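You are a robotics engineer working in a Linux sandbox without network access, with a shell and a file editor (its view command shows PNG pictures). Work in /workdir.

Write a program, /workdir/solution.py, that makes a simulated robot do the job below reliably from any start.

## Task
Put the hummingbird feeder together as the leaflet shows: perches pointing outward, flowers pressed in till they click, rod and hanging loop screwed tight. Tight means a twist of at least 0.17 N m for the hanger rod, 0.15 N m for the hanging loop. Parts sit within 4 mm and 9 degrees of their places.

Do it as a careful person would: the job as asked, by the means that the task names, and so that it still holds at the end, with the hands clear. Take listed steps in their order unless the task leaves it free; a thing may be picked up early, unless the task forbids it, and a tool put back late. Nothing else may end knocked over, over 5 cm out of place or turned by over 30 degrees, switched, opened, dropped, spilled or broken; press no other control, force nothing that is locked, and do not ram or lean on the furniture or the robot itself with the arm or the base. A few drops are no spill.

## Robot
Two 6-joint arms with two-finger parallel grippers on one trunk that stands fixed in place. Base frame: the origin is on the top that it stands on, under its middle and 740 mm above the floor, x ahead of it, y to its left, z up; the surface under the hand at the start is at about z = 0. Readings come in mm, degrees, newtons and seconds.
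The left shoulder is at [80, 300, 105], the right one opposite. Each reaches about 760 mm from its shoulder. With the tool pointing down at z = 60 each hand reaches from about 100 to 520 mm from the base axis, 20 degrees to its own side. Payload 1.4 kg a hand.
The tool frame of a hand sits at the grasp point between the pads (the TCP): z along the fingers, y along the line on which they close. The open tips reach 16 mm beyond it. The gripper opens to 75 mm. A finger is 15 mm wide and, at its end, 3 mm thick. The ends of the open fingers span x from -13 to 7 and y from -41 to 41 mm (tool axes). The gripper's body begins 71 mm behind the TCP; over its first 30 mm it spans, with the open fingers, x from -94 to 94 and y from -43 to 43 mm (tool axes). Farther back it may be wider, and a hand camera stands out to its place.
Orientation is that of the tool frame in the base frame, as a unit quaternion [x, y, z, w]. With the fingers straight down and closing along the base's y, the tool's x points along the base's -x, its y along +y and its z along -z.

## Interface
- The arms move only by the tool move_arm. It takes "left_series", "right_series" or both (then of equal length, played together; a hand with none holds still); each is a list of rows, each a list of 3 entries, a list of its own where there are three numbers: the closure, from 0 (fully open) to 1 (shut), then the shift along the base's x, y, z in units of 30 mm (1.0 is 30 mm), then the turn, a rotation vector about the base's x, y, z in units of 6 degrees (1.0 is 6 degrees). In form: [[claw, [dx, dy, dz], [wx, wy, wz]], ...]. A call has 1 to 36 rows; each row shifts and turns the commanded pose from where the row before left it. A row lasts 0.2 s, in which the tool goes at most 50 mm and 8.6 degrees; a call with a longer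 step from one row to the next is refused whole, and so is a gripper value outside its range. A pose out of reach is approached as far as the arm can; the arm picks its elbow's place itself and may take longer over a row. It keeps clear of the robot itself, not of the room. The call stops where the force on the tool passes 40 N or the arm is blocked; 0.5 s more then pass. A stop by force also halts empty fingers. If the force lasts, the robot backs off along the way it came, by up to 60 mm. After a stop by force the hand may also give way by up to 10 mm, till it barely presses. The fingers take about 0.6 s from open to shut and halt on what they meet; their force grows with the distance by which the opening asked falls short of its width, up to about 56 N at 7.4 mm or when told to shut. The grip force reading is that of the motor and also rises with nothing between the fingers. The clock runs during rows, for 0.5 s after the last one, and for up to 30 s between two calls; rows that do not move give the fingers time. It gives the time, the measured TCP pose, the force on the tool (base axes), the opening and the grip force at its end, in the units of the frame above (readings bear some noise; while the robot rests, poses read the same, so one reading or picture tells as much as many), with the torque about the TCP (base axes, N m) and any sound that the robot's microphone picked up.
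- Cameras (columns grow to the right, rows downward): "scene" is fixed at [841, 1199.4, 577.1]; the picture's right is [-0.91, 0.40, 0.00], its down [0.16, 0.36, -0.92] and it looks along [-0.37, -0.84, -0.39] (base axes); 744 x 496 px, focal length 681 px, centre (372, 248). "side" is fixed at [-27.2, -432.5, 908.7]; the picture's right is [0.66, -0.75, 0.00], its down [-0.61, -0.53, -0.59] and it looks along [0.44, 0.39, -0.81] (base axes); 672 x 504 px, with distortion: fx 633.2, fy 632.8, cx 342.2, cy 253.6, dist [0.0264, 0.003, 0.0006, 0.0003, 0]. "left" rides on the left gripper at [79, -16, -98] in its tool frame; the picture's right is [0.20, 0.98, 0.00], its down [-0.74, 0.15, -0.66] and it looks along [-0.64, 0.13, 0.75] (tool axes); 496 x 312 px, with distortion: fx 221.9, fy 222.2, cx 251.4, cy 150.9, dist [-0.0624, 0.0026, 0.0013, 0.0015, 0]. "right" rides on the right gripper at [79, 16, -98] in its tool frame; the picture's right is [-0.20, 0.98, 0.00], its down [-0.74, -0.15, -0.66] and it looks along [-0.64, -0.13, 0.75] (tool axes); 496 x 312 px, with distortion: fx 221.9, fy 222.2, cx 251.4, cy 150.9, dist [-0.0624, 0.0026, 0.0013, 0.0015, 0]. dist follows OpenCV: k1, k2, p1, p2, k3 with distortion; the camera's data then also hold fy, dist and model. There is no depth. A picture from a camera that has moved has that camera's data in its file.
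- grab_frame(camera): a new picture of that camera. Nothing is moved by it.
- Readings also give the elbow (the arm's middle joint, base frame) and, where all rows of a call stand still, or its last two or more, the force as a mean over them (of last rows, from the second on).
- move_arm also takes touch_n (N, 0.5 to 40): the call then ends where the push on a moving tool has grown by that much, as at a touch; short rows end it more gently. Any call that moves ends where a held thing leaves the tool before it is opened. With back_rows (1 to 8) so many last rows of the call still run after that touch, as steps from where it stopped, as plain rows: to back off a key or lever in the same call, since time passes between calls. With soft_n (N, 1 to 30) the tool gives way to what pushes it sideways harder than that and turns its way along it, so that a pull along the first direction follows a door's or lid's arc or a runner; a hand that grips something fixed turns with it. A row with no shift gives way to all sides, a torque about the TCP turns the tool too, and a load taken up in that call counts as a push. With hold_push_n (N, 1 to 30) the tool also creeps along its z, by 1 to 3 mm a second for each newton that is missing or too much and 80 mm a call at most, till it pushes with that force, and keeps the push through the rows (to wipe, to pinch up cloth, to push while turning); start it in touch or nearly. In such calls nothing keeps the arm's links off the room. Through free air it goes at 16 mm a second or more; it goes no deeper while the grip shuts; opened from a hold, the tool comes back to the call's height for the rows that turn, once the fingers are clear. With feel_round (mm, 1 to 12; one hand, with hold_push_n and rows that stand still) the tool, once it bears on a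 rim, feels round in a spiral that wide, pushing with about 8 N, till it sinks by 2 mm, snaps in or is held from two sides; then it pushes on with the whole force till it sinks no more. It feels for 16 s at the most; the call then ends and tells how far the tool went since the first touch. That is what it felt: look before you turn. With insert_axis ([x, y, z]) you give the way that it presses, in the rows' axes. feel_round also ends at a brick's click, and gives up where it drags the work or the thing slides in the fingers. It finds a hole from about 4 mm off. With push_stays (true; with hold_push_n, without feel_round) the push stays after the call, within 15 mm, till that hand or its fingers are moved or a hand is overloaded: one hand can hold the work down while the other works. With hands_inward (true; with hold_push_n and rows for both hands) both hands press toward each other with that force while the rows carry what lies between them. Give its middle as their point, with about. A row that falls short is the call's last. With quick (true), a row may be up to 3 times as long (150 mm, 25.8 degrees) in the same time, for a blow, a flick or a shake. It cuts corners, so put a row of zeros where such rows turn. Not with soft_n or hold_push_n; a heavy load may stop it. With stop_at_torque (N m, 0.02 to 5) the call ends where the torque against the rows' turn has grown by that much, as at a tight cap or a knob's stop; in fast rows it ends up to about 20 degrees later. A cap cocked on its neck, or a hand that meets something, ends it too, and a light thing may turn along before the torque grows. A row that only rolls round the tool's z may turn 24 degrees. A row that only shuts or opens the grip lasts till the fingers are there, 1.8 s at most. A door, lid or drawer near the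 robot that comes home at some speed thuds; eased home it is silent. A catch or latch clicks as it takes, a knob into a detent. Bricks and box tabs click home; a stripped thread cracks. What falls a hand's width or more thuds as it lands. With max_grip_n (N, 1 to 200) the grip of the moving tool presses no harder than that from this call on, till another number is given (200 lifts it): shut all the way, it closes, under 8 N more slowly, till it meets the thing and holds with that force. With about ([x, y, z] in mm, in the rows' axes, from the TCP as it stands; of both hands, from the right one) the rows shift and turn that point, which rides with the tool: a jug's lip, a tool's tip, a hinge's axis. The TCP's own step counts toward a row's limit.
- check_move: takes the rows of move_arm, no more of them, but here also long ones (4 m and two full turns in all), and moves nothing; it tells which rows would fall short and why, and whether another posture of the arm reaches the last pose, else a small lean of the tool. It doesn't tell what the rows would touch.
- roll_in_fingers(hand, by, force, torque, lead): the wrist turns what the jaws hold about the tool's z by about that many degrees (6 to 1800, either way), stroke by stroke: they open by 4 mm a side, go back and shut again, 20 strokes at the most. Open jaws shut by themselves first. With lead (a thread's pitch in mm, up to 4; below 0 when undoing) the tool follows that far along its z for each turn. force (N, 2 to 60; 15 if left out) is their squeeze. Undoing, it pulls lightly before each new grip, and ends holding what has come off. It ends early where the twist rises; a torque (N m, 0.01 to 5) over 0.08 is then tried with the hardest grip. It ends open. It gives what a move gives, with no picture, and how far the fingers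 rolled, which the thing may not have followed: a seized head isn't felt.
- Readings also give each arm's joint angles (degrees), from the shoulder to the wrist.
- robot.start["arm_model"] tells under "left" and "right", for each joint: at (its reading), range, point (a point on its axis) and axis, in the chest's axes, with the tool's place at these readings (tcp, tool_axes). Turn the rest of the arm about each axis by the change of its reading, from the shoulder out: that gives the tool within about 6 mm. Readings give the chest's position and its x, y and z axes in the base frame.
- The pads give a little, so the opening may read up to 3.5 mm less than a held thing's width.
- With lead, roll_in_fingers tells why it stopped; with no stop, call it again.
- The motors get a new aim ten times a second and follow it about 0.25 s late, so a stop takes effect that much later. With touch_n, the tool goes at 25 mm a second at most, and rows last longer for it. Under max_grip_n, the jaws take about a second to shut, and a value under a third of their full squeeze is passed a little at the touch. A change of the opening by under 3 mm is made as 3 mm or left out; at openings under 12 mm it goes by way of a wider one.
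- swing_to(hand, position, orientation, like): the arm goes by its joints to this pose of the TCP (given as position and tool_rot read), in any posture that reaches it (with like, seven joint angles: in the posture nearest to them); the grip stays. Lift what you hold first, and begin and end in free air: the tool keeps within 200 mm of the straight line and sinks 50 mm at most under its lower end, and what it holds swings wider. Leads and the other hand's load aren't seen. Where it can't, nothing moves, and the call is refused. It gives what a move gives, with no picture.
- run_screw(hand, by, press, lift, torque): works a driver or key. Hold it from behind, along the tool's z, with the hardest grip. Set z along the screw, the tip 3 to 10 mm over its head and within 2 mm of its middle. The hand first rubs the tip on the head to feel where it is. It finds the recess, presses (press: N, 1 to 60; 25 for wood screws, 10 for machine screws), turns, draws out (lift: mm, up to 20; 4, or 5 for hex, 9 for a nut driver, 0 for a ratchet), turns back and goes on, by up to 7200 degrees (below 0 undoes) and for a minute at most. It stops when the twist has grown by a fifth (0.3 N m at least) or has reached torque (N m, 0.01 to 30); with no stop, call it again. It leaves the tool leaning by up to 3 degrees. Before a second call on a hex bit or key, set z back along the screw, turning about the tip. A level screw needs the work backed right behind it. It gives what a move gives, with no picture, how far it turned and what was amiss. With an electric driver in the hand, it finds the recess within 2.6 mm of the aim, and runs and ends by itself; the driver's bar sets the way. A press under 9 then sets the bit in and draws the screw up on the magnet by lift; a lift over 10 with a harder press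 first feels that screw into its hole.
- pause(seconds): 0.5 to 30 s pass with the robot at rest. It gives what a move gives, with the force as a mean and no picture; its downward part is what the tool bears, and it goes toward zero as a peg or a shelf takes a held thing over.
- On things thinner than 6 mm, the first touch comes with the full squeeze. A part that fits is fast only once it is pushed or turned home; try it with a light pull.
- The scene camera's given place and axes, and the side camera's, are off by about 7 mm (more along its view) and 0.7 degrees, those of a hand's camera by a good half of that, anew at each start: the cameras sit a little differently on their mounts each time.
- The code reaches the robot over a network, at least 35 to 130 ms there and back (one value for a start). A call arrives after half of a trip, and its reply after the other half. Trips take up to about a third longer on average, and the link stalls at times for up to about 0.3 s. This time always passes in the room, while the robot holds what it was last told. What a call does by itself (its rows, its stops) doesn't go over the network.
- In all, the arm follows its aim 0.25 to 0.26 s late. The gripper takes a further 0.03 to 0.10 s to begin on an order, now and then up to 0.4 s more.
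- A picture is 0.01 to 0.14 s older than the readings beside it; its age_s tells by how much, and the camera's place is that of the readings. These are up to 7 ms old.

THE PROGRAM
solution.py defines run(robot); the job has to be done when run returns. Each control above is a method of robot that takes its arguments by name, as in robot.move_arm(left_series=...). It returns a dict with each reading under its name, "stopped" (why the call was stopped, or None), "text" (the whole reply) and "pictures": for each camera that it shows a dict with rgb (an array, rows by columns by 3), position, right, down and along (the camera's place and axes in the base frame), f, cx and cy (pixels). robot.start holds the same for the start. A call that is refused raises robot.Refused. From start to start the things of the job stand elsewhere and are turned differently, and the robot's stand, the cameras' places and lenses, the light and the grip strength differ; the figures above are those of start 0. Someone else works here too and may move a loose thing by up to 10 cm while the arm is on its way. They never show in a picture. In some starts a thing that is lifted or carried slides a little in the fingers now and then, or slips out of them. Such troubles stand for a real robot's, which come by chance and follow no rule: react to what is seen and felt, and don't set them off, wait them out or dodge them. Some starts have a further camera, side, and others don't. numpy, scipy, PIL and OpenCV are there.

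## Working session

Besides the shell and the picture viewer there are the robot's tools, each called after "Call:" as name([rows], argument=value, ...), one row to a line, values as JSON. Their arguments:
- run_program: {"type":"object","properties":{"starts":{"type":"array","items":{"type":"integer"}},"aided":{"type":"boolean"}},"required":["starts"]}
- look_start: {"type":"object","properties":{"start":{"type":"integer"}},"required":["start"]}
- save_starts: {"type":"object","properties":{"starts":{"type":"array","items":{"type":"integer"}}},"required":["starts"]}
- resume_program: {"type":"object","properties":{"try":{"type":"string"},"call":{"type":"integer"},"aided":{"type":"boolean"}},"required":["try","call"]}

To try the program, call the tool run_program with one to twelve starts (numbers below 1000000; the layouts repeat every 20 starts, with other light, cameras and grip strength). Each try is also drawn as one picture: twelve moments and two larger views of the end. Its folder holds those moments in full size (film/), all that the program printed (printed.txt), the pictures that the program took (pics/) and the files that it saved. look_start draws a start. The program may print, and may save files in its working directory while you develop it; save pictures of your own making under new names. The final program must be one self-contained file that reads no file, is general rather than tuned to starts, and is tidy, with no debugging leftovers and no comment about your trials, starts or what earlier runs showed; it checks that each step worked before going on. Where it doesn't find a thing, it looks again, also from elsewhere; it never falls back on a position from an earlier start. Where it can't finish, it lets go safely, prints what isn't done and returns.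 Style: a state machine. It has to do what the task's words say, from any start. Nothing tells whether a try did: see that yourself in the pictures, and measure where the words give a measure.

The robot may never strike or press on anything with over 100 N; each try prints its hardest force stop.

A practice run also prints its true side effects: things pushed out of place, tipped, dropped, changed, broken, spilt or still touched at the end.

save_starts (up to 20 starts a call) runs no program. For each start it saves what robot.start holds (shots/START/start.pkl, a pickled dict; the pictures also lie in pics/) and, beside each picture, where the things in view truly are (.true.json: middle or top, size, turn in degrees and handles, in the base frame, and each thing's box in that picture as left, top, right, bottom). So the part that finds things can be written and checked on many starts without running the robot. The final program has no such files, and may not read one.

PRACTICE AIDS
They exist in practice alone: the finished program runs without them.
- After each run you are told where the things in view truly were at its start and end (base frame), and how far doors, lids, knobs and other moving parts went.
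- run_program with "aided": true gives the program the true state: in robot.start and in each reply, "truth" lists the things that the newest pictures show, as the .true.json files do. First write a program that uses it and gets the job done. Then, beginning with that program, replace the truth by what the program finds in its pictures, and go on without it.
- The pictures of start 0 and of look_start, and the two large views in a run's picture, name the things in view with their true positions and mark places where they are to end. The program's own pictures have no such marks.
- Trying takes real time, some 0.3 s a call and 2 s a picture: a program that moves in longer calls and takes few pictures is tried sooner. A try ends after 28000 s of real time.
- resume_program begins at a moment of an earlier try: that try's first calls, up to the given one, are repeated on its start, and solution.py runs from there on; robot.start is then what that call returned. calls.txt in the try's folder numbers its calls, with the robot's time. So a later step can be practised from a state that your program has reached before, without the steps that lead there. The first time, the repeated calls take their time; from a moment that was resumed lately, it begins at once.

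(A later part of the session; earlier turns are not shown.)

```bash
cd /workdir && cat src/p90*
```

```text
# ---------------------------------------------------------------- the job
WANTED = [(COVER, 1), (FLOWER, 4), (MOAT, 1), (ROD, 1), (LOOP, 1), (PERCH, 4)]   # the plainest colours first
WHOLE_TABLE = on_table(10, TABLE[10::10, 10::10]).reshape(-1, 3)
PATIENCE, MOST_STATES = 12, 900   # setbacks in a row without a part gained; states in all
AMPLE, TIGHT, BARELY_TIGHT = 0.4, 0.27, 0.19   # N m: the twist aimed at; what will do; what will do if the pads keep slipping
IDLE_TWIST = 0.06                              # what the motors' friction adds to the reading


class Job:
    """The state machine: each state does one step, checks it and returns the next state."""

    def __init__(self, robot):
        self.robot = robot
        self.arms = [Arm(robot, name) for name in SIDES]
        self.world = World(self.arms)
        self.world.things = [Thing(kind, np.eye(4)) for kind in (UNSEEN_PARTS, UNSEEN_ROD, UNSEEN_LEAFLET)]
        self.feeder = self.move = self.seat = self.stroke = None
        self.views, self.leads = [], []   # views that still show how things lie; spots worth a closer look
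        self.taps = []                    # by how much the part seemed too high whenever it met the rim of its socket
        self.missed = None                # where a part was last given up for lost
        self.calibrated = self.sited = self.astray = self.watched = self.home = self.inspected = False
        self.rounds = self.searches = self.setbacks = self.tries = self.turned = self.stalls = self.draws = 0

    def run(self):
        state = self.begin
        for _ in range(MOST_STATES):
            try:
                state = state()
            except (Trouble, self.robot.Refused) as trouble:
                print(f"{state.__name__}: {trouble}")
                self.setbacks += 1
                state = self.recover
            if state is None or self.setbacks > PATIENCE:
                break
        self.stand_down()

    @property
    def step(self):
        return self.feeder.steps_left()[0]

    def decide(self):
        if self.feeder is None:
            return self.find_basin
        if not self.calibrated:
            return self.calibrate_arms
        if self.astray:
            return self.find_feeder_again
        if any(arm.load for arm in self.arms):
            return self.line_up if self.move.mounts else self.lay_down
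        if any(len(self.world.all(kind)) < count for kind, count in WANTED):
            return self.search
        if not self.sited:
            return self.choose_site
        if not self.feeder.steps_left():
            return None if self.inspected else self.inspect
        if self.feeder.slack(self.step):
            return self.take_thread if self.step.thread else self.press_flower
        return self.choose_part

    # ------------------------------------------------------------ looking
    def look_from(self, arm, postures):
        self.world.park(self.world.other(arm))
        views = []
        for q in postures:
            self.world.go(arm, q)
            views.append(self.world.look(arm))
        return views

    def survey(self, spots, count):
        """Views down on some spots of the table, by each arm that is near enough."""
        self.rounds += 1
        views = []
        for arm in self.arms:
            near = spots[np.linalg.norm(spots[:, :2] - arm.foot, axis=1) < 660]
            if len(near):
                self.world.park(self.world.other(arm))
                views += self.look_from(arm, lookouts(self.world, arm, near, count, self.rounds))
        return views

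    def close_looks(self, point, count, arm=None, near=190, far=270):
        """Views of a point from different sides."""
        self.rounds += 1
        arm = arm or min(self.arms, key=lambda arm: norm(point[:2] - arm.foot) + 1000 * bool(arm.load))
        self.world.park(self.world.other(arm))
        Q = vantages(self.world, arm, point, near, far, seed=self.rounds)
        Q = Q if len(Q) > 10 else vantages(self.world, arm, point, near, far + 200, 3000, seed=self.rounds)
        return self.look_from(arm, handy(arm, Q, point, count) if len(Q) else [])

    def begin(self):
        for arm in self.arms:
            arm.resync()
            arm.grip(WIDEST)
        return self.decide

    def find_basin(self):
        self.views += self.survey(WHOLE_TABLE, 6)
        for arm in self.arms:
            own = [view for view in self.views if view.arm is arm]
            arm.white = np.median([view.own_white() for view in own], 0) if own else None
            for view in own:
                view.balance(arm.white)
        T = find_basin(self.views, BASIN.mesh)
        if T is None:
            raise Trouble("the basin is not in sight")
        self.feeder = Feeder(self.world, self.world.add(BASIN, T, []))
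        return self.decide

    def calibrate_arms(self):
        """Looks at the basin from all round and learns from that where hands and cameras truly are."""
        basin = self.feeder.basin
        self.rounds += 1
        for arm in reversed(self.arms):
            self.world.park(self.world.other(arm))
            Q = vantages(self.world, arm, basin.centre, 200, 340, 2000, 30, seed=self.rounds)
            self.views += self.look_from(arm, varied(Q, arm.q, 8) if len(Q) else [])
        fingers = {arm: fit_fingers(arm, self.views) for arm in self.arms}
        for _ in range(2):
            seen = [(view, sight_basin(view, BASIN.mesh, basin.T)) for view in self.views]
            sightings = [Sighting(view, basin, found) for view, found in seen if found.score > 0.55 and found.seen > 150]
            if min(sum(s.arm is arm for s in sightings) for arm in self.arms) < 5 or np.median(calibrate(self.arms, sightings, fingers)) > 4:
                self.world.drop(BASIN)
                self.feeder, self.views = None, []
                raise Trouble("the views of the basin do not agree")
            for view in self.views:
                self.world.frame(view)
        self.calibrated = True
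        self.world.explain(self.views)
        return self.take_stock

    def take_stock(self):
        """Finds in the views what has not been found yet."""
        world, self.leads = self.world, []
        for kind, probes, turns in FURNISHINGS:
            if not world.all(kind):
                score, T = find_furnishing(self.views, kind, probes, turns)
                if score > 0.2:
                    views = best_views(self.views, apply(T, kind.centre * (1, 1, 0.3)), 8)
                    world.add(kind, fit(views, kind.mesh, T, spread((6, 6, 0.01), (0.01, 0.01, 3))).T, self.views)
        for kind, count in WANTED:
            doubtful = find_parts(world, self.views, kind, count - len(world.all(kind)), np.interp(self.searches, (1, 5), (0.66, 0.5)))
            self.leads += doubtful[:count - len(world.all(kind))]
        for unseen, found in ((UNSEEN_LEAFLET, world.all(LEAFLET)), (UNSEEN_ROD, world.all(ROD)), (UNSEEN_PARTS, self.decide() != self.search)):
            if found:
                world.drop(unseen)
        return self.decide

    def search(self):
        """Looks again for missing parts: closely where they may be, and now and then over the whole table."""
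        self.searches += 1
        self.setbacks += self.searches > 3
        if self.leads and self.searches % 3:
            views = [view for spot in self.leads for view in self.close_looks(np.r_[spot[:2], 10], 3)]
        else:
            views = self.survey(WHOLE_TABLE, 6)
        self.world.explain(views, (BASIN, COVER) if self.sited else ())
        self.views = (self.views + views)[-40:]
        return self.take_stock

    def lose(self, thing, spot):
        """Forgets a part that is not where it was taken to be, so that it is looked for round a spot."""
        self.views, self.leads, self.searches = [], [spot], 0
        if thing is self.feeder.basin:
            self.astray = True
        else:
            self.world.things.remove(thing)

    def sight_feeder(self, views, others=None, doubt=4.0):
        if not self.feeder.sight(views, others, doubt):
            self.lose(self.feeder.basin, self.feeder.basin.centre)
            raise Trouble("the feeder is not where it was")

    def find_feeder_again(self):
        feeder, middle = self.feeder, self.feeder.basin.centre
        self.searches += 1
        views = self.close_looks(middle, 3, None, 300, 380) if self.searches % 3 else self.survey(WHOLE_TABLE, 4)
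        T = find_basin(views, feeder.mesh(), heading(feeder.T[:3, 0]))
        if T is None:
            raise Trouble("the feeder is not in sight")
        feeder.move_to(T)
        self.astray = not feeder.sight(best_views(views, feeder.basin.centre, 3))
        self.sited &= norm(feeder.basin.centre - middle) < 20 or len(feeder.parts(ROD)) > 0
        return self.decide

    # ------------------------------------------------------------ choosing
    def layouts(self, thing):
        """Ways to put a thing down, as poses and prices; the better sort first."""
        if thing is self.feeder.basin:
            yield basin_sites(self.world, thing, self.feeder.parts())
            return
        if thing.kind is self.step.kind:
            yield or_dropped(*handy_layouts(self.world, thing, self.feeder.goals(self.step), self.step.rise))
        yield or_dropped(*turned_layouts(self.world, thing))

    def plan_laying(self, thing):
        moves = (plan_move(self.world, thing, *layouts, firm=False) for layouts in self.layouts(thing))
        return next((move for move in moves if move.cost < np.inf), Move())

    def choose_site(self):
        """The feeder is built where both hands reach all of it."""
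        self.move = self.plan_laying(self.feeder.basin)
        self.sited = self.move.cost == np.inf or gap(self.move.goal, self.feeder.T)[0] < 1
        return self.decide if self.sited else self.approach

    def choose_part(self):
        """Takes the handiest part for the step; if none can go straight on, one is laid better, or what is in its way."""
        world, step = self.world, self.step
        loose = self.feeder.loose(step.kind)
        self.move = handiest(plan_move(world, thing, self.feeder.goals(step), rise=step.rise) for thing in loose)
        self.move.mounts, self.watched, self.tries, self.taps = self.move.cost < np.inf, False, 0, []
        if not self.move.mounts:
            self.move = handiest(map(self.plan_laying, loose))
        if self.move.cost == np.inf:
            near = [thing for kind, _ in WANTED for thing in self.feeder.loose(kind)
                    if any(0 < norm(thing.centre - part.centre) < kind.size + 60 for part in loose)]
            self.move = handiest(map(self.plan_laying, near))
        if self.move.cost == np.inf:
            self.lose(loose[0], loose[0].centre)
            raise Trouble(f"there is no way to take the {step.kind.name}")
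        return self.approach

    # ------------------------------------------------------------ taking
    def sight_part(self, thing, views):
        """Corrects the pose of a thing that lies on the table; gives it up for lost if it is not there."""
        if thing is self.feeder.basin:
            there = self.feeder.sight(views)
        else:
            found = refit(views, thing, self.world.meshes_near(thing.centre, thing.kind.size + 20, [thing]))
            found_again = self.missed is not None and norm(self.missed - thing.centre) < 6
            there = found.score > (0.3 if found_again else 0.62)
            thing.T = settled(thing.kind, found.T) if there and found.score > 0.5 else thing.T
        if not there:
            self.missed = thing.centre
            self.lose(thing, thing.centre)
            raise Trouble(f"the {thing.kind.name} is not as it was seen")

    def approach(self):
        world, move = self.world, self.move
        arm, thing, before = move.arm, move.thing, move.thing.T
        Q = arm.reach(np.array([moved(thing.T @ move.tool, height * UP) for height in (65, 50, LIFT)]))
        q = Q[np.argmax(arm.room(Q) > 2)]
        wide = world.clearance(arm, q[None], hand_balls(arm.side, WIDEST), other=False)[0] > 10
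        world.park(world.other(arm))
        arm.grip(WIDEST if wide else move.grip.width + SLACK)
        self.views = self.look_from(arm, [q])
        self.sight_part(thing, self.views)
        same = (np.array(gap(before @ move.tool, thing.T @ move.tool)) < (15, 25)).all()
        return self.grasp if same and taking_costs(world, arm, thing, move.grip, move.tool[None])[0] < np.inf else self.decide

    def grasp(self):
        world, move = self.world, self.move
        arm, thing, grip = move.arm, move.thing, move.grip
        arm.grip(grip.width + SLACK)
        arm.line(moved(thing.T @ move.tool, 20 * UP))
        self.sight_part(thing, [world.look(arm)] + self.views)
        self.views, self.missed, T = [], None, thing.T @ move.tool
        tip = apply(inv(move.tool), grip.spot)
        arm.line(T, 4)
        if apply(arm.pose, tip)[2] > apply(T, tip)[2] + 1.2:
            arm.nod(tip, apply(T, tip)[2])
        arm.grip(0, grip.squeeze)
        if not fits(arm.width, grip.width):
            self.lose(thing, thing.centre)
            raise Trouble(f"the fingers did not close on the {thing.kind.name} as they should")
        arm.load, arm.hold = thing, grip.squared(move.tool, inv(arm.pose) @ thing.T)
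        arm.line(moved(T, LIFT * UP), 5, push=np.r_[0, 0, BASIN_WEIGHT * (thing.kind is BASIN), 0, 0, 0])
        self.sight_load(arm, world.look(arm))
        return self.decide

    def sight_load(self, arm, view):
        """Checks that a hand still holds its load, and measures how."""
        if not fits(arm.width, self.move.grip.width):
            raise Trouble(f"the {arm.load.kind.name} has slipped in the fingers")
        found = fit_held(view, self.move, self.world.meshes_near(arm.pose[:3, 3], 80, [arm.load]))
        if found.score > 0.5:
            hold = inv(arm.pose) @ found.T
            arm.hold = blend(arm.hold, hold, 0.55 if (np.array(gap(hold, arm.hold)) < (1.5, 3)).all() else 1)
        return found.score > 0.5

    # ------------------------------------------------------------ putting down
    def let_go(self, arm, width, rise):
        """Opens the fingers as wide as there is room for, and takes them away without brushing anything."""
        arm.load = None
        if arm.push.any():
            arm.press(0)
        openings = np.minimum(width + np.array([24, 16, 8]), WIDEST)
        costs, paths = zip(*(self.world.way_out(arm, opening, rise) for opening in openings))
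        k = int(np.argmin(np.array(costs) + (0, 0.05, 0.1)))
        arm.grip(openings[k])
        arm.follow(paths[k])

    def lay_down(self):
        world, move = self.world, self.move
        arm, thing = move.arm, move.thing
        for goals, prices in self.layouts(thing):
            k = cheapest_end(world, arm, thing, goals @ inv(arm.hold), prices, move.grip, LIFT)[1]
            if k is not None:
                break
< truncated lines 298-328 >
...r([view], load)
        if not self.sight_load(arm, view):
            self.move.mounts = False
            raise Trouble(f"the {arm.load.kind.name} is not seen well in the fingers")
        if self.watched:
            self.cross_check(arm, view)

    def cross_check(self, arm, own):
        """The other hand's camera looks across the holding hand's line of sight, and corrects where the socket is."""
        feeder, view = self.feeder, self.world.look(self.world.other(arm))
        T, mesh, gripper = arm.pose @ arm.hold, arm.load.kind.mesh, gripper_mesh(arm.width).at(arm.pose)
        whole = fit([view], feeder.mesh(), feeder.T, spread((5, 5, 3), (0.5, 0.5, 2)), mesh.at(T) + gripper, 16, levelled(feeder.T), most=400)
        others = feeder.mesh().at(whole.T) + gripper
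        part = fit([view], mesh, best_shift(view, mesh, T, 8, others), spread(3, 3), others, 4, T, np.zeros(3))
        if min(whole.score, part.score) > 0.5:
            miss = (feeder.T @ inv(whole.T) @ part.T - T)[:3, 3]
            mine, theirs = vagueness(own, T[:3, 3]), vagueness(view, T[:3, 3]) + np.linalg.inv(part.info)[:3, :3]
            feeder.move_to(moved(feeder.T, -mine @ np.linalg.solve(mine + theirs, miss)))

    def post_watcher(self, arm):
        self.rounds += 1
        q = watching_posture(self.world, self.world.other(arm), self.rounds)
        if q is not None:
            self.world.go(self.world.other(arm), q)
            self.watched, self.taps = True, []

    def line_up(self):
        step, arm = self.step, self.move.arm
        tools = self.feeder.goals(step) @ inv(arm.hold)
        prices = np.array([gap(T, arm.pose)[1] / 200 for T in tools])
        k = cheapest_end(self.world, arm, arm.load, shift(z=2) @ tools, prices, self.move.grip, step.rise)[1]
        self.tries += 1
        if k is None or self.tries > 5:
            self.move.mounts = False
            return self.lay_down
        self.seat = self.feeder.seats(step)[k]
        if not self.watched or gap(tools[k], arm.pose)[1] > 10:
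            self.world.park(self.world.other(arm))
            self.watched = False
        self.world.go(arm, moved(tools[k], step.rise * UP))
        self.measure(arm, 4)
        if gap(tools[k], self.goal() @ inv(arm.hold))[1] > 6:
            return self.line_up
        if not self.watched and (self.taps or step.kind in (MOAT, LOOP)):
            self.post_watcher(arm)
            self.measure(arm, 2)
        return self.enter

    def aim_off(self, arm):
        """How far beside the socket to aim. A picture leaves distances in doubt, and the height of a tap on the rim tells them."""
        sight = unit(apply(arm.pose, arm.hold[:3, 3]) - apply(arm.pose, arm.mount[:3, 3]))
        error = np.clip(sum(self.taps) / (len(self.taps) + 0.2) / sight[2], -3, 3) * sight * (1, 1, 0) * (not self.watched)
        k = max(len(self.taps) - 1, 0)
        return error + rz(heading(sight)) @ (0.8 * np.cos(2.4 * k), 0.4 * np.sin(2.4 * k), 0) * k ** 0.5

    def enter(self):
        """Sets the part's end into the mouth of its socket."""
        step, arm = self.step, self.move.arm
        off = self.aim_off(arm)
        for _ in range(3):
            arm.hover(moved(self.goal(step.touch), off) @ inv(arm.hold), arm.hold[:3, 3], step.lead + 4)
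            self.measure(arm, 1.5)
            if norm(arm.miss(arm.hold[:3, 3], self.goal(step.touch)[:3, 3] + off)) < 0.9:
                break
        arm.heard = ""
        arm.nod(arm.hold[:3, 3], self.goal(step.touch - 7)[2, 3])
        if -3.5 < self.height(arm) - step.touch < -1.5:
            arm.stir(5, 6)
        if self.height(arm) - step.touch < -3.5:
            return self.push_home
        self.measure(arm, 1.5)
        self.taps.append(self.height(arm) - step.touch)
        arm.line(moved(arm.pose, (step.lead + 10) * UP), 4)
        return self.enter if len(self.taps) % (4 if self.watched else 2) else self.line_up

    def push_home(self):
        step, arm = self.step, self.move.arm
        arm.line(moved(arm.pose, -self.height(arm) * UP), 2.5, free=False)
        arm.press(3)
        for force in (9, 16) if step.kind is FLOWER else ():
            if "snap" not in arm.heard:
                arm.press(force, 4)
        for radius in (4, 7):
            if self.height(arm) > min(0.4 * step.touch, 5.5) and "snap" not in arm.heard:
                arm.stir(radius, 8)
        if step.kind is LOOP:
            self.measure(arm, 1.5)
        aside = norm((arm.pose @ arm.hold - self.goal())[:2, 3])
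        if "snap" not in arm.heard and not (-2.5 < self.height(arm) < min(0.55 * step.touch, 6.5) and aside < 6.5):
            raise Trouble(f"the {step.kind.name} did not go home")
        thing, carrier = arm.load, self.feeder.parts(step.carrier)[0]
        self.feeder.attach(thing, carrier.place @ self.seat)
        self.let_go(arm, self.move.grip.width, step.rise)
        thing.tight, self.tries = step.kind is FLOWER and "snap" in arm.heard, 0
        return self.check_part

    def press_flower(self):
        """Presses a flower that has not clicked yet with the tips of the shut fingers."""
        arm, flower = self.move.arm, self.feeder.slack(self.step)[0]
        tool = flower.T @ inv(arm.hold)
        self.world.go(arm, moved(tool, 25 * UP))
        self.feeder.sight([self.world.look(arm)], doubt=2)
        arm.grip(0, 10)
        top = apply(flower.T, (0, 0, 22))
        arm.hover(moved(tool, top - apply(tool, FINGERTIP)), FINGERTIP, 5, 0.8)
        arm.nod(FINGERTIP, top[2] - 3)
        self.tries += 1
        for force in (10, 16, 22, 28, 33):
            if "snap" not in arm.heard:
                arm.press(force, 4)
        arm.press(0)
        arm.line(moved(arm.pose, 30 * UP), 5)
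        arm.grip(self.move.grip.width + SLACK)
        if "snap" not in arm.heard:
            print("a flower does not click, however hard it is pressed")
        flower.tight = "snap" in arm.heard or self.tries > 2
        return self.decide

    def sight_mounted(self, thing, views):
        """Fits a mounted part afresh; gives the fit, and whether that is in its place."""
        found = fit(views, thing.kind.mesh, thing.T, spread(2, 5), self.feeder.mesh([thing]).at(self.feeder.T))
        tilt = gap(found.T, thing.T)[1] if thing.kind is PERCH else angle_between(found.T[:3, 2], UP) / DEG
        return found, norm(apply(found.T, thing.kind.centre) - thing.centre) < 3.5 and tilt < 8

    def confirm(self, thing, views, arm=None):
        """Makes sure that a mounted part sits in its place, by a closer look if need be. If it does not, it counts as loose again."""
        found, seated = self.sight_mounted(thing, views)
        if seated and found.score > 0.55:
            return
        views = self.close_looks(thing.centre, 3, arm)
        self.sight_feeder(views)
        found, seated = self.sight_mounted(thing, views)
        if seated and found.score > 0.35:
            return
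        if found.score > 0.55:
            thing.T, thing.place, thing.tight = found.T, None, False
        else:
            self.lose(thing, thing.centre)
        raise Trouble(f"the {thing.kind.name} does not sit in its place")

    def check_part(self):
        arm, thing = self.move.arm, self.move.thing
        views = [self.world.look(arm)]
        self.feeder.sight(views)
        self.confirm(thing, views, arm)
        print(f"{thing.kind.name} {len(self.feeder.parts(thing.kind))} is on")
        self.setbacks = self.turned = self.stalls = self.draws = 0
        return self.decide

    # ------------------------------------------------------------ screwing
    def hub(self):
        return apply(self.feeder.T, (0, 0, self.step.thread.height))

    def facing(self):
        """The heading of the part that is being screwed on, if it is a flat one."""
        return heading(self.feeder.parts(LOOP)[0].T[:3, 0]) if self.step.kind is LOOP else None

    def take_thread(self):
        """Brings an open hand round the part, where it has a long stroke before it."""
        world, thread, facing = self.world, self.step.thread, self.facing()
        strokes = plan_strokes(world, self.hub(), thread)
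        if not strokes:
            raise Trouble(f"no hand can turn the {self.step.kind.name}")
        self.stroke = max(strokes, key=lambda stroke: min(stroke.room(facing if self.home else None), 170 * DEG)
                          + stroke.tool[2, 2] * -0.8 + 0.2 * (stroke.arm is self.move.arm))
        arm, start = self.stroke.arm, self.stroke.start(facing)
        world.park(world.other(arm))
        arm.grip(thread.opening)
        self.sight_feeder(self.look_from(arm, [self.stroke.at(self.hub(), start)[0] @ shift(z=-35)]))
        arm.line(self.stroke.at(self.hub(), start)[0], 5)
        return self.tighten if self.home else self.screw

    def swing(self, to, down=0.0, step=7.5, **how):
        """Leads the hand round the feeder's axis to a heading."""
        stroke = self.stroke
        headings = np.linspace(stroke.now(), to, int(abs(to - stroke.now()) / (step * DEG)) + 2)[1:]
        stroke.arm.follow(stroke.arm.reach(stroke.at(self.hub() - down * UP, headings)), **how)

    def twist(self, to, limit, **how):
        """Turns the part in the fingers; tells whether its torque reached a limit."""
        try:
            self.swing(to, free=False, stop_at_torque=limit, **how)
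        except Trouble as trouble:
            if "torque" not in str(trouble):
                raise
            return True
        return False

    def grip_thread(self, squeeze):
        self.stroke.arm.grip(0, squeeze)
        if self.stroke.arm.width < self.step.thread.width - 3.5:
            raise Trouble(f"the fingers missed the {self.step.kind.name}")

    def note_turn(self, facing):
        """Books where the part that is being screwed on has got to."""
        step = self.step
        sunk = step.thread.travel if self.home else min(self.turned, step.thread.travel)
        self.feeder.attach(self.feeder.parts(step.kind)[0], pose(rz(facing - heading(self.feeder.T[:3, 0])), step.seats[0][:3, 3] - sunk * UP))

    def screw(self):
        """One stroke. A stall shows that the thread is home if it comes when it is due, or again and again."""
        kind, thread, stroke, arm = self.step.kind, self.step.thread, self.stroke, self.stroke.arm
        self.grip_thread(thread.squeeze)
        start = stroke.now()
        stalled = arm.width > thread.width + 4 or self.twist(stroke.last, 0.12, down=0.4)
        self.turned, self.stalls = self.turned + (start - stroke.now()) / (2 * np.pi), (self.stalls + 1) * stalled
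        self.home = stalled and (self.turned > thread.turns or self.stalls > 2)
        self.note_turn(stroke.now())
        if self.turned > 2 * thread.travel + 4:
            raise Trouble(f"the {kind.name} does not come home")
        arm.grip(thread.opening)
        if not self.home:
            self.swing(stroke.start(self.facing()))
        view = self.world.look(arm)
        self.feeder.sight([view], doubt=1.5)
        if self.home and kind is LOOP:
            loop = self.feeder.parts(LOOP)[0]
            fits = [fit([view], LOOP.mesh, loop.T @ pose(rz(turn * DEG)), spread(1, (1, 1, 15)), reach=4) for turn in (0, 20, 40)]
            self.note_turn(heading(max(fits, key=lambda found: found.score).T[:3, 0]))
            if stroke.room(self.facing()) < 45 * DEG:
                self.back_off(arm)
                return self.take_thread
        return self.tighten if self.home else self.screw

    def tighten(self):
        """Presses the feeder down so that it stays, and draws the thread up bit by bit till the twist is ample or the pads slip."""
        thread, stroke, arm = self.step.thread, self.stroke, self.stroke.arm
        thing, start = self.feeder.parts(self.step.kind)[0], min(stroke.start(self.facing()), stroke.first - 6 * DEG)
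        self.swing(start + 6 * DEG, still=0)
        self.swing(start)
        self.grip_thread(200)
        arm.press(thread.press)
        twist = 0.0
        for to in np.arange(start, max(start - thread.draw * DEG, stroke.last), -6 * DEG)[1:]:
            if twist < AMPLE:
                twist = max(twist, AMPLE if self.twist(to, AMPLE, step=2, still=0) else arm.felt[5] - IDLE_TWIST)
        arm.press(0)
        self.home = twist > 0.1
        self.turned, self.draws = self.turned + (start - stroke.now()) / (2 * np.pi), self.draws + self.home
        self.note_turn(stroke.now())
        arm.grip(thread.opening)
        self.back_off(arm)
        if twist > TIGHT or (self.draws > 3 and twist > BARELY_TIGHT):
            print(f"{thing.kind.name} is tight, at about {twist:.2f} N m")
            thing.tight, self.home, self.setbacks = True, False, 0
        elif self.draws > 5:
            raise Trouble(f"the {thing.kind.name} does not get tight")
        return self.decide

    def inspect(self):
        """A last look at the small parts, which a hand might have brushed out of their places."""
        views = self.close_looks(apply(self.feeder.T, (0, 0, 50)), 3, None, 280, 360)
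        self.feeder.sight(views)
        for thing in self.feeder.parts(PERCH) + self.feeder.parts(FLOWER):
            self.confirm(thing, views)
        self.inspected = True
        return self.decide

    # ------------------------------------------------------------ when something has gone wrong
    def back_off(self, arm):
        """Takes a hand away from whatever it is close to."""
        if self.world.clearance(arm, arm.q[None], arm.balls(), other=False)[0] < 12:
            arm.follow(self.world.way_out(arm, arm.width, 50)[1])

    def recover(self):
        """Stops pushing, notes what has been dropped, and brings the hands into free air."""
        self.watched = False
        for arm in self.arms:
            if arm.load and arm.width < self.move.grip.width / 2:
                thing, arm.load = arm.load, None
                self.lose(thing, arm.pose[:3, 3])
            with contextlib.suppress(Trouble):
                arm.press(-BASIN_WEIGHT * (arm.load is not None and arm.load.kind is BASIN))
            with contextlib.suppress(Trouble):
                if not arm.load and arm.closure == 1:
                    arm.grip(min(arm.width + SLACK, WIDEST))
                self.back_off(arm)
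            arm.resync()
        return self.decide

    def stand_down(self):
        """Lets go safely, takes the hands clear and tells what is not done."""
        for action in [self.lay_down] * any(arm.load for arm in self.arms) + [self.recover] * bool(self.setbacks) + [
                lambda arm=arm: self.world.park(arm) for arm in self.arms]:
            try:
                action()
            except (Trouble, self.robot.Refused) as trouble:
                print(f"standing down: {trouble}")
        left = self.feeder.steps_left() if self.feeder else STEPS
        print("not done: " + ", ".join(step.kind.name for step in left) if left else "the feeder is together")


def run(robot):
    Job(robot).run()
```

```bash
cd /workdir && sed -n 292,335p src/p90*; echo ------; cat src/p70*
```

```text
        world, move = self.world, self.move
        arm, thing = move.arm, move.thing
        for goals, prices in self.layouts(thing):
            k = cheapest_end(world, arm, thing, goals @ inv(arm.hold), prices, move.grip, LIFT)[1]
            if k is not None:
                break
        else:
            raise Trouble(f"there is no place for the {thing.kind.name}")
        self.sight_load(arm, self.look_from(arm, [moved(goals[k], LIFT * UP) @ inv(arm.hold)])[0])
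        arm.line(goals[k] @ inv(arm.hold), 4, free=False)
        lowest = apply(arm.hold, thing.kind.mesh.V[apply(arm.pose @ arm.hold, thing.kind.mesh.V)[:, 2].argmin()])
        arm.nod(lowest, apply(goals[k], thing.kind.mesh.V)[:, 2].min() - 1.5)
        thing.T = arm.pose @ arm.hold
        self.let_go(arm, move.grip.width, LIFT)
        if thing is self.feeder.basin:
            self.feeder.move_to(levelled(thing.T))
            self.sited, self.astray = True, not self.feeder.sight(self.close_looks(thing.centre, 2, arm))
        else:
            self.setbacks += 1
            self.lose(thing, thing.centre)
        return self.decide

    # ------------------------------------------------------------ putting together
    def goal(self, above=0.0):
        return moved(self.feeder.parts(self.step.carrier)[0].T @ self.seat, above * UP)

    def height(self, arm):
        """How far the part in a hand is above its seat."""
        return (arm.pose @ arm.hold - self.goal())[2, 3]

    def measure(self, arm, doubt):
        """One picture tells both how the part is held and where its socket is, so the arm's own errors drop out."""
        view = self.world.look(arm)
        load = arm.load.kind.mesh.at(arm.pose @ arm.hold)
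        self.sight_feeder([view], load, doubt)
        if self.step.carrier is COVER:
            self.feeder.sight_cover([view], load)
        if not self.sight_load(arm, view):
            self.move.mounts = False
            raise Trouble(f"the {arm.load.kind.name} is not seen well in the fingers")
        if self.watched:
            self.cross_check(arm, view)

    def cross_check(self, arm, own):
------
# ---------------------------------------------------------------- finding things
SPACING = 4.0
TABLE = np.stack(np.meshgrid(np.arange(40, 720, SPACING), np.arange(-720, 720, SPACING), indexing="ij"), -1)


def on_table(z, cells=TABLE):
    return np.concatenate([cells, np.full(cells.shape[:-1] + (1,), float(z))], -1)


def agreement(views, images, points):
    """What the views, on average, show at some points; low where hardly any of them sees the point."""
    total, weight = np.zeros(points.shape[:-1]), 0.15
    for view, image in zip(views, images):
        P = apply(inv(view.T), points.reshape(-1, 3))
        distance = np.linalg.norm(P, axis=1)
        pixels = view.pixels(P).reshape(points.shape[:-1] + (2,))
        seen = ((P[:, 2] > 0.55 * distance) * np.minimum(350 / distance, 1) ** 2).reshape(total.shape)
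        seen = seen * view.inside(pixels) * sample(view.clear, pixels)
        total, weight = total + seen * sample(image, pixels), weight + seen
    return total / weight


def around(spot, radius):
    return np.linalg.norm(TABLE - spot[:2], axis=-1) < radius


def peaks(level, apart, least, most=12):
    """The cells of a map of the table that stand out, the highest first."""
    level, found = level.copy(), []
    while len(found) < most and level.max() > least:
        cell = np.unravel_index(level.argmax(), level.shape)
        found.append(cell)
        level[around(TABLE[cell], apart)] = 0
    return found


def smooth(image, sigma):
    return cv2.GaussianBlur(image, (0, 0), sigma)


def credit(found):
    return found.score * min(found.seen / 250, 1)


def sight_basin(view, mesh, T, turns=(0,)):
    """The basin, with what is on it, as one view has it, when the view's own pose may be some degrees off."""
    if not view.inside(view.project(apply(T, BASIN.centre)), 25)[0]:
        return Fit(T)
    T = best_shift(view, mesh, T, 42)
    return max((fit([view], mesh, T @ pose(rz(turn * DEG)), spread(25, 8), reach=16, most=400) for turn in turns), key=credit)


def levelled(T):
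    return pose(rz(heading(T[:3, 0])), (*T[:2, 3], 0))


def find_basin(views, mesh, facing=0.0):
    """The pose of the basin, turned by at most an eighth from a heading; None if it isn't seen."""
    colour = RED if RED in mesh.material else GREEN
    level = smooth(agreement(views, [view.chance(colour) for view in views], on_table(30)), 30 / SPACING)
    for cell in peaks(level, 120, 0.15, 4):
        T = pose(rz(facing), (*TABLE[cell], 0))
        found = max([Fit(T)] + [sight_basin(view, mesh, T, range(-45, 45, 15)) for view in best_views(views, apply(T, BASIN.centre), 3)], key=credit)
        if credit(found) > 0.6:
            return levelled(found.T)
    return None


def edge_probes(start, end, inward):
    """Points (x, y, z, weight) along both sides of an edge; those on the thing count for it, the others against."""
    line = np.linspace(start, end, int(norm(np.subtract(end, start)) / 12) + 1)
    return np.vstack([np.c_[line + k * np.array(inward), np.full(len(line), np.sign(k))] for k in (-14, -6, 6, 14)])


def rim_probes(kind):
    x, y, z = kind.mesh.V.max(0)
    return np.vstack([edge_probes((s * x, -y, z), (s * x, y, z), (-s, 0, 0)) for s in (1, -1)]
                     + [edge_probes((-x, s * y, z), (x, s * y, z), (0, -s, 0)) for s in (1, -1)])


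FURNISHINGS = [(TRAY, rim_probes(TRAY), range(-90, 90, 3)), (BOARD, rim_probes(BOARD), range(-90, 90, 3)),
               (LEAFLET, np.vstack([edge_probes((0, -210, 2), (0, 210, 2), (1, 0, 0))]
                                   + [edge_probes((0.7 * z - 12, s * 210, z), (0.7 * z + 12, s * 210, z), (0, -s, 0))
                                      for s in (1, -1) for z in (20, 45, 70)]), range(-45, 45, 2))]


def find_furnishing(views, kind, probes, turns):
    """Slides the probes of a large thing over the table; returns the best pose and how well it suits."""
    images = [view.news(kind.material) for view in views]
    levels = {z: agreement(views, images, on_table(z)) for z in set(probes[:, 2])}
    best, half = (0.0, None), int(kind.size / SPACING) + 6
    for turn in turns:
        cells = np.round((probes[:, :3] @ rz(turn * DEG).T)[:, :2] / SPACING).astype(int) + half
        score = 0
        for z, level in levels.items():
            kernel, rows = np.zeros((2 * half + 1,) * 2), probes[:, 2] == z
            np.add.at(kernel, tuple(cells[rows].T), probes[rows, 3])
            score = score + cv2.filter2D(level, -1, kernel * 2 / len(probes), borderType=cv2.BORDER_CONSTANT)
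        if score.max() > best[0]:
            best = score.max(), pose(rz(turn * DEG), (*TABLE[np.unravel_index(score.argmax(), score.shape)], 0))
    return best


def spread_directions(count):
    k = np.arange(count)
    return (spins(2, k * 2.39996) @ spins(1, np.arccos(1 - 2 * k / k[-1])))[:, :3, 2]


def attitudes(kind):
    """Groups of ways in which a part may be turned: any way at all, and then round each of its rests."""
    turns, tilts = spins(2, np.arange(0, 360, 18) * DEG), np.array([pose(align(UP, axis)) for axis in spread_directions(150)])
    return [(tilts[:, None] @ turns[:kind.repeat // 18 if kind.repeat > 90 else 1]).reshape(-1, 4, 4)] + [
        turns[:20 if abs(up[2]) < 0.9999 or kind.repeat > 90 else 1] @ pose(align(up, UP)) for up in kind.rests]


def surface_points(mesh, count):
    """Points spread evenly over a mesh, a little way under its surface."""
    random = np.random.default_rng(0)
    corners = mesh.V[mesh.F]
    area = np.linalg.norm(np.cross(corners[:, 1] - corners[:, 0], corners[:, 2] - corners[:, 0]), axis=1)
    faces = random.choice(len(area), 20 * count, p=area / area.sum())
    points = (random.dirichlet(np.ones(3), len(faces))[:, :, None] * corners[faces]).sum(1) - mesh.N[faces]
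    chosen, away = [], np.full(len(points), np.inf)
    while len(chosen) < count:
        chosen.append(points[away.argmax()])
        away = np.minimum(away, np.linalg.norm(points - chosen[-1], axis=1))
    return np.array(chosen)


def best_views(views, point, count):
    """Some good views of a point, from different directions."""
    worth, sight = np.array([view.worth(point) for view in views]), unit([view.T[:3, 3] - point for view in views])
    chosen = []
    while len(chosen) < count and worth.max() > 0.1:
        k = int(worth.argmax())
        chosen.append(views[k])
        worth *= 1 - 0.5 * np.exp(-(1 - sight @ sight[k]) / 0.05)
        worth[k] = 0
    return chosen


def coverage(views, gains, mesh):
    """The area (square mm) of its own colour that a mesh covers, less that of other colours, as the views have it."""
    middle = mesh.V.mean(0)
    return np.mean([cv2.sumElems(gain * view.silhouette(mesh))[0] * (apply(inv(view.T), middle)[2] / view.focal[0]) ** 2
                    for view, gain in zip(views, gains)])


def likely_poses(views, kind, spot):
    """For each group of attitudes, poses near a spot in which a part lies within what the views show of its colour."""
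    voxel, slack = kind.size / 12, 7
    side, height = np.arange(-13 - slack, 14 + slack) * voxel, np.arange(26 + int(40 / voxel) + 1) * voxel
    grid = np.stack(np.meshgrid(spot[0] + side, spot[1] + side, height, indexing="ij"), -1)
    volume = agreement(views, [smooth(view.news(kind.material), 0.8) for view in views], grid.reshape(len(side), -1, 3))
    volume, strides = volume.astype(np.float32).ravel(), np.array([len(side) * len(height), len(height), 1])
    groups = attitudes(kind)
    poses = np.vstack(groups)
    poses[:, :2, 3] = -(poses[:, :2, :3] @ kind.centre)
    poses[:, 2, 3] = -(poses[:, 2, :3] @ kind.mesh.V.T).min(1)
    points = surface_points(kind.mesh, 40) @ poses[:, :3, :3].transpose(0, 2, 1) + poses[:, None, :3, 3]
    cells = np.round(points / voxel + (13 + slack, 13 + slack, 0)).astype(int) @ strides
    steps = np.array(list(itertools.product(range(-slack, slack + 1), range(-slack, slack + 1), {round(z / voxel) for z in (0, 6, 12, 22, 40)})))
    scores = np.array([volume[cells + step @ strides].mean(1) - 0.04 * (step[2] > 0) for step in steps])
    poses[:, :3, 3] += steps[scores.argmax(0)] * voxel + (*spot[:2], 0)
    ends = np.cumsum([len(group) for group in groups])
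    return [group[np.argsort(-score)[:100]] for group, score in zip(np.split(poses, ends[:-1]), np.split(scores.max(0), ends[:-1]))]


def distinct(kind, poses, count):
    """The first few of some poses that differ clearly in how the part lies."""
    chosen = []
    for T in poses:
        if all((gap(T, other)[1] if kind.repeat > 90 else angle_between(T[:3, 2], other[:3, 2]) / DEG) > 28 for other in chosen):
            chosen.append(T)
        if len(chosen) == count:
            break
    return chosen


def other_turns(kind, T):
    """A pose with others about the part's axis, close enough together for its holes or petals to be matched."""
    half = kind.repeat // 2 if kind.repeat <= 90 else 0
    return [T @ pose(rz(turn * DEG)) for turn in range(-half, max(half, 1), min(18, int(460 / kind.size)))]


def upturned(kind, T):
    """The pose of a level part the other way up, in a list; an empty list if it is not level."""
    other = turned(T, rotation(np.pi * T[:3, 0]), apply(T, kind.centre))
    return [moved(other, -min(apply(other, kind.mesh.V)[:, 2].min(), 0) * UP)] * int(abs(T[2, 2]) > 0.95)


def settled(kind, T):
    """A part that seems nearly upright, or nearly on the table, is taken to be quite so."""
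    axis = T[:3, 2] * np.sign(T[2, 2])
    T = turned(T, align(axis, UP), apply(T, kind.centre)) if axis[2] > 0.98 else T
    lowest = apply(T, kind.mesh.V)[:, 2].min()
    return moved(T, -lowest * UP) if lowest < 3.5 else T


def locate(views, kind, spot, others):
    """Fits a part near a spot on the table, however it lies."""
    views = best_views(views, np.r_[spot[:2], 12], 6)
    if len(views) < 2:
        return Fit(None)
    groups, views = likely_poses(views, kind, spot), views[:4]
    gains = [(view.chance(kind.material) - 0.4) / 0.6 * view.clear * (1 - view.known) for view in views]
    poses = [T for group in groups for T in distinct(kind, sorted(group, key=lambda T: -coverage(views, gains, kind.mesh.at(T))),
                                                      4 if group is groups[0] else 2)]
    fits = [fit(views, kind.mesh, T, spread(6, 12), others, reach=4, most=160) for T in poses]
    most = max([coverage(views, gains, kind.mesh.at(found.T)) for found in fits] + [1])

    def merit(found):
        mesh = kind.mesh.at(found.T)
        sunk, afloat = max(-mesh.V[:, 2].min() - 2, 0), max(mesh.V[:, 2].min() - 2, 0)
        rest = 0.1 * sunk + min(0.05 * afloat, 0.3 if others is None else 0.1) + 0.1 * (kind.repeat <= 90 and found.T[2, 2] < -0.5)
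        return found.score + 2 * found.detail + coverage(views, gains, mesh) / most - rest

    found = max(fits, key=merit)
    for rivals in (upturned, other_turns):
        found = max([found] + [fit(views, kind.mesh, T, spread(4, 10), others, reach=4, most=160) for T in rivals(kind, found.T)], key=merit)
    return found if coverage(views, gains, kind.mesh.at(found.T)) > 0 else Fit(None)


def colour_map(views, kind):
    """How much the views agree, at each cell of the table, on a small thing of a part's colour that is not yet accounted for."""
    images = [smooth(view.news(kind.material), 1.0) for view in views]
    level = np.max([agreement(views, images, on_table(z)) for z in (5, 16, 28, 42, 54)], 0) ** 2
    level = smooth(level, (32 if kind is COVER else 5) / SPACING) - smooth(level, 1.5 * kind.size / SPACING)
    return level * (distance_to(STAND, on_table(5).reshape(-1, 3)) > 2).reshape(level.shape)


def find_parts(world, views, kind, count, least):
    """Adds up to so many parts of a kind that fit with the least score; returns the spots that need a closer look."""
    level, within, doubtful = colour_map(views, kind), True, []
    while count and len(doubtful) < 4 and level.max() > 0.03:
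        spot = TABLE[np.unravel_index(level.argmax(), level.shape)]
        found = locate(views, kind, spot, world.meshes_near(spot, kind.size + 20))
        within = within & ~around(spot, 0.7 * kind.size)
        if found.score > least:
            world.add(kind, settled(kind, found.T), views)
            count -= 1
            level = colour_map(views, kind) if count else level
        else:
            doubtful.append((found.score + level.max(), spot))
        level = level * within
    return [spot for _, spot in sorted(doubtful, key=lambda pair: -pair[0])]


def better(found, rivals, margin=0.08):
    """A fit, unless one of some others is clearly better."""
    best = max(rivals, key=lambda rival: rival.score, default=found)
    return best if best.score > found.score + margin else found


def true_turn(views, kind, found, info, others):
    """Tries the cover at other turns, since only its small holes tell how it is turned."""
    turns = other_turns(kind, found.T) if kind is COVER and found.score < 0.9 else ()
    return better(found, [fit(views, kind.mesh, T, info, others, reach=4) for T in turns], 0.05)


def refit(views, thing, others):
    """Fits a part that should lie about where it did, nearly as high and as tilted."""
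    kind, tolerance = thing.kind, spread((8, 8, 1.2), (2.5, 2.5, 8))
    found = fit(views, kind.mesh, best_shift(views[0], kind.mesh, thing.T, 14, others), tolerance, others, prior=thing.T)
    return true_turn(views, kind, found, tolerance, others)


def fit_held(view, move, others=None):
    """Fits the thing in an arm's fingers; it may have slid, or swung round the line on which they close."""
    kind, grip, tool = move.thing.kind, move.grip, move.arm.pose
    prior = tool @ grip.squared(move.tool, move.arm.hold)
    tolerance, pivot = grip.play(prior, tool[:3, 1]), np.array(grip.spot, float)
    found = true_turn([view], kind, fit([view], kind.mesh, tool @ move.arm.hold, tolerance, others, prior=prior, centre=pivot), tolerance, others)
    for swings in ((0,), (-15, 15), (-35, 35)):
        guesses = [turned(prior, rotation(tool[:3, 1] * swing * DEG), apply(prior, pivot)) for swing in swings if found.score < 0.7]
        found = better(found, [fit([view], kind.mesh, best_shift(view, kind.mesh, T, 16, others), tolerance / 3, others, prior=T, centre=pivot)
                               for T in guesses])
    return found


def vagueness(view, point):
    """The covariance of a point that one view has placed: it tells directions far better than distances."""
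    sight = unit(point - view.T[:3, 3])
    return 0.35 ** 2 * np.eye(3) + 2.5 ** 2 * np.outer(sight, sight)


def origin_doubt(view, mesh, T, others):
    """The covariance that a fit in a view would leave for a mesh's origin."""
    outline = Outline(view, mesh, T, others, 80)
    outline.keep(outline.border())
    J = pixel_jacobian(view, T, outline, T[:3, 3])[1]
    return np.linalg.inv(spread(3, 3) + J.T @ J * outline.spacing / 12)[:3, :3]


def watching_posture(world, arm, seed):
    """A posture from which an arm's camera best sees what the other hand's camera leaves in doubt about its load."""
    holder = world.other(arm)
    T, mesh, view = holder.pose @ holder.hold, holder.load.kind.mesh, finger_shadow(arm)[0]
    view.T = holder.pose @ holder.mount
    own = np.linalg.inv(vagueness(view, T[:3, 3]))
    others = world.meshes_near(T[:3, 3], 80, [holder.load]) + gripper_mesh(holder.width).at(holder.pose)

    def doubt(q):
        view.T = arm.tools(q)[0] @ arm.mount
        theirs = vagueness(view, T[:3, 3]) + origin_doubt(view, mesh, T, others)
        return np.diag(np.linalg.inv(own + np.linalg.inv(theirs))) @ (1, 1, 0.2) + 0.001 * norm(T[:3, 3] - view.T[:3, 3])

    return min(vantages(world, arm, T[:3, 3], 170, 280, 5000, 30, 80, seed)[:80], key=doubt, default=None)
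```

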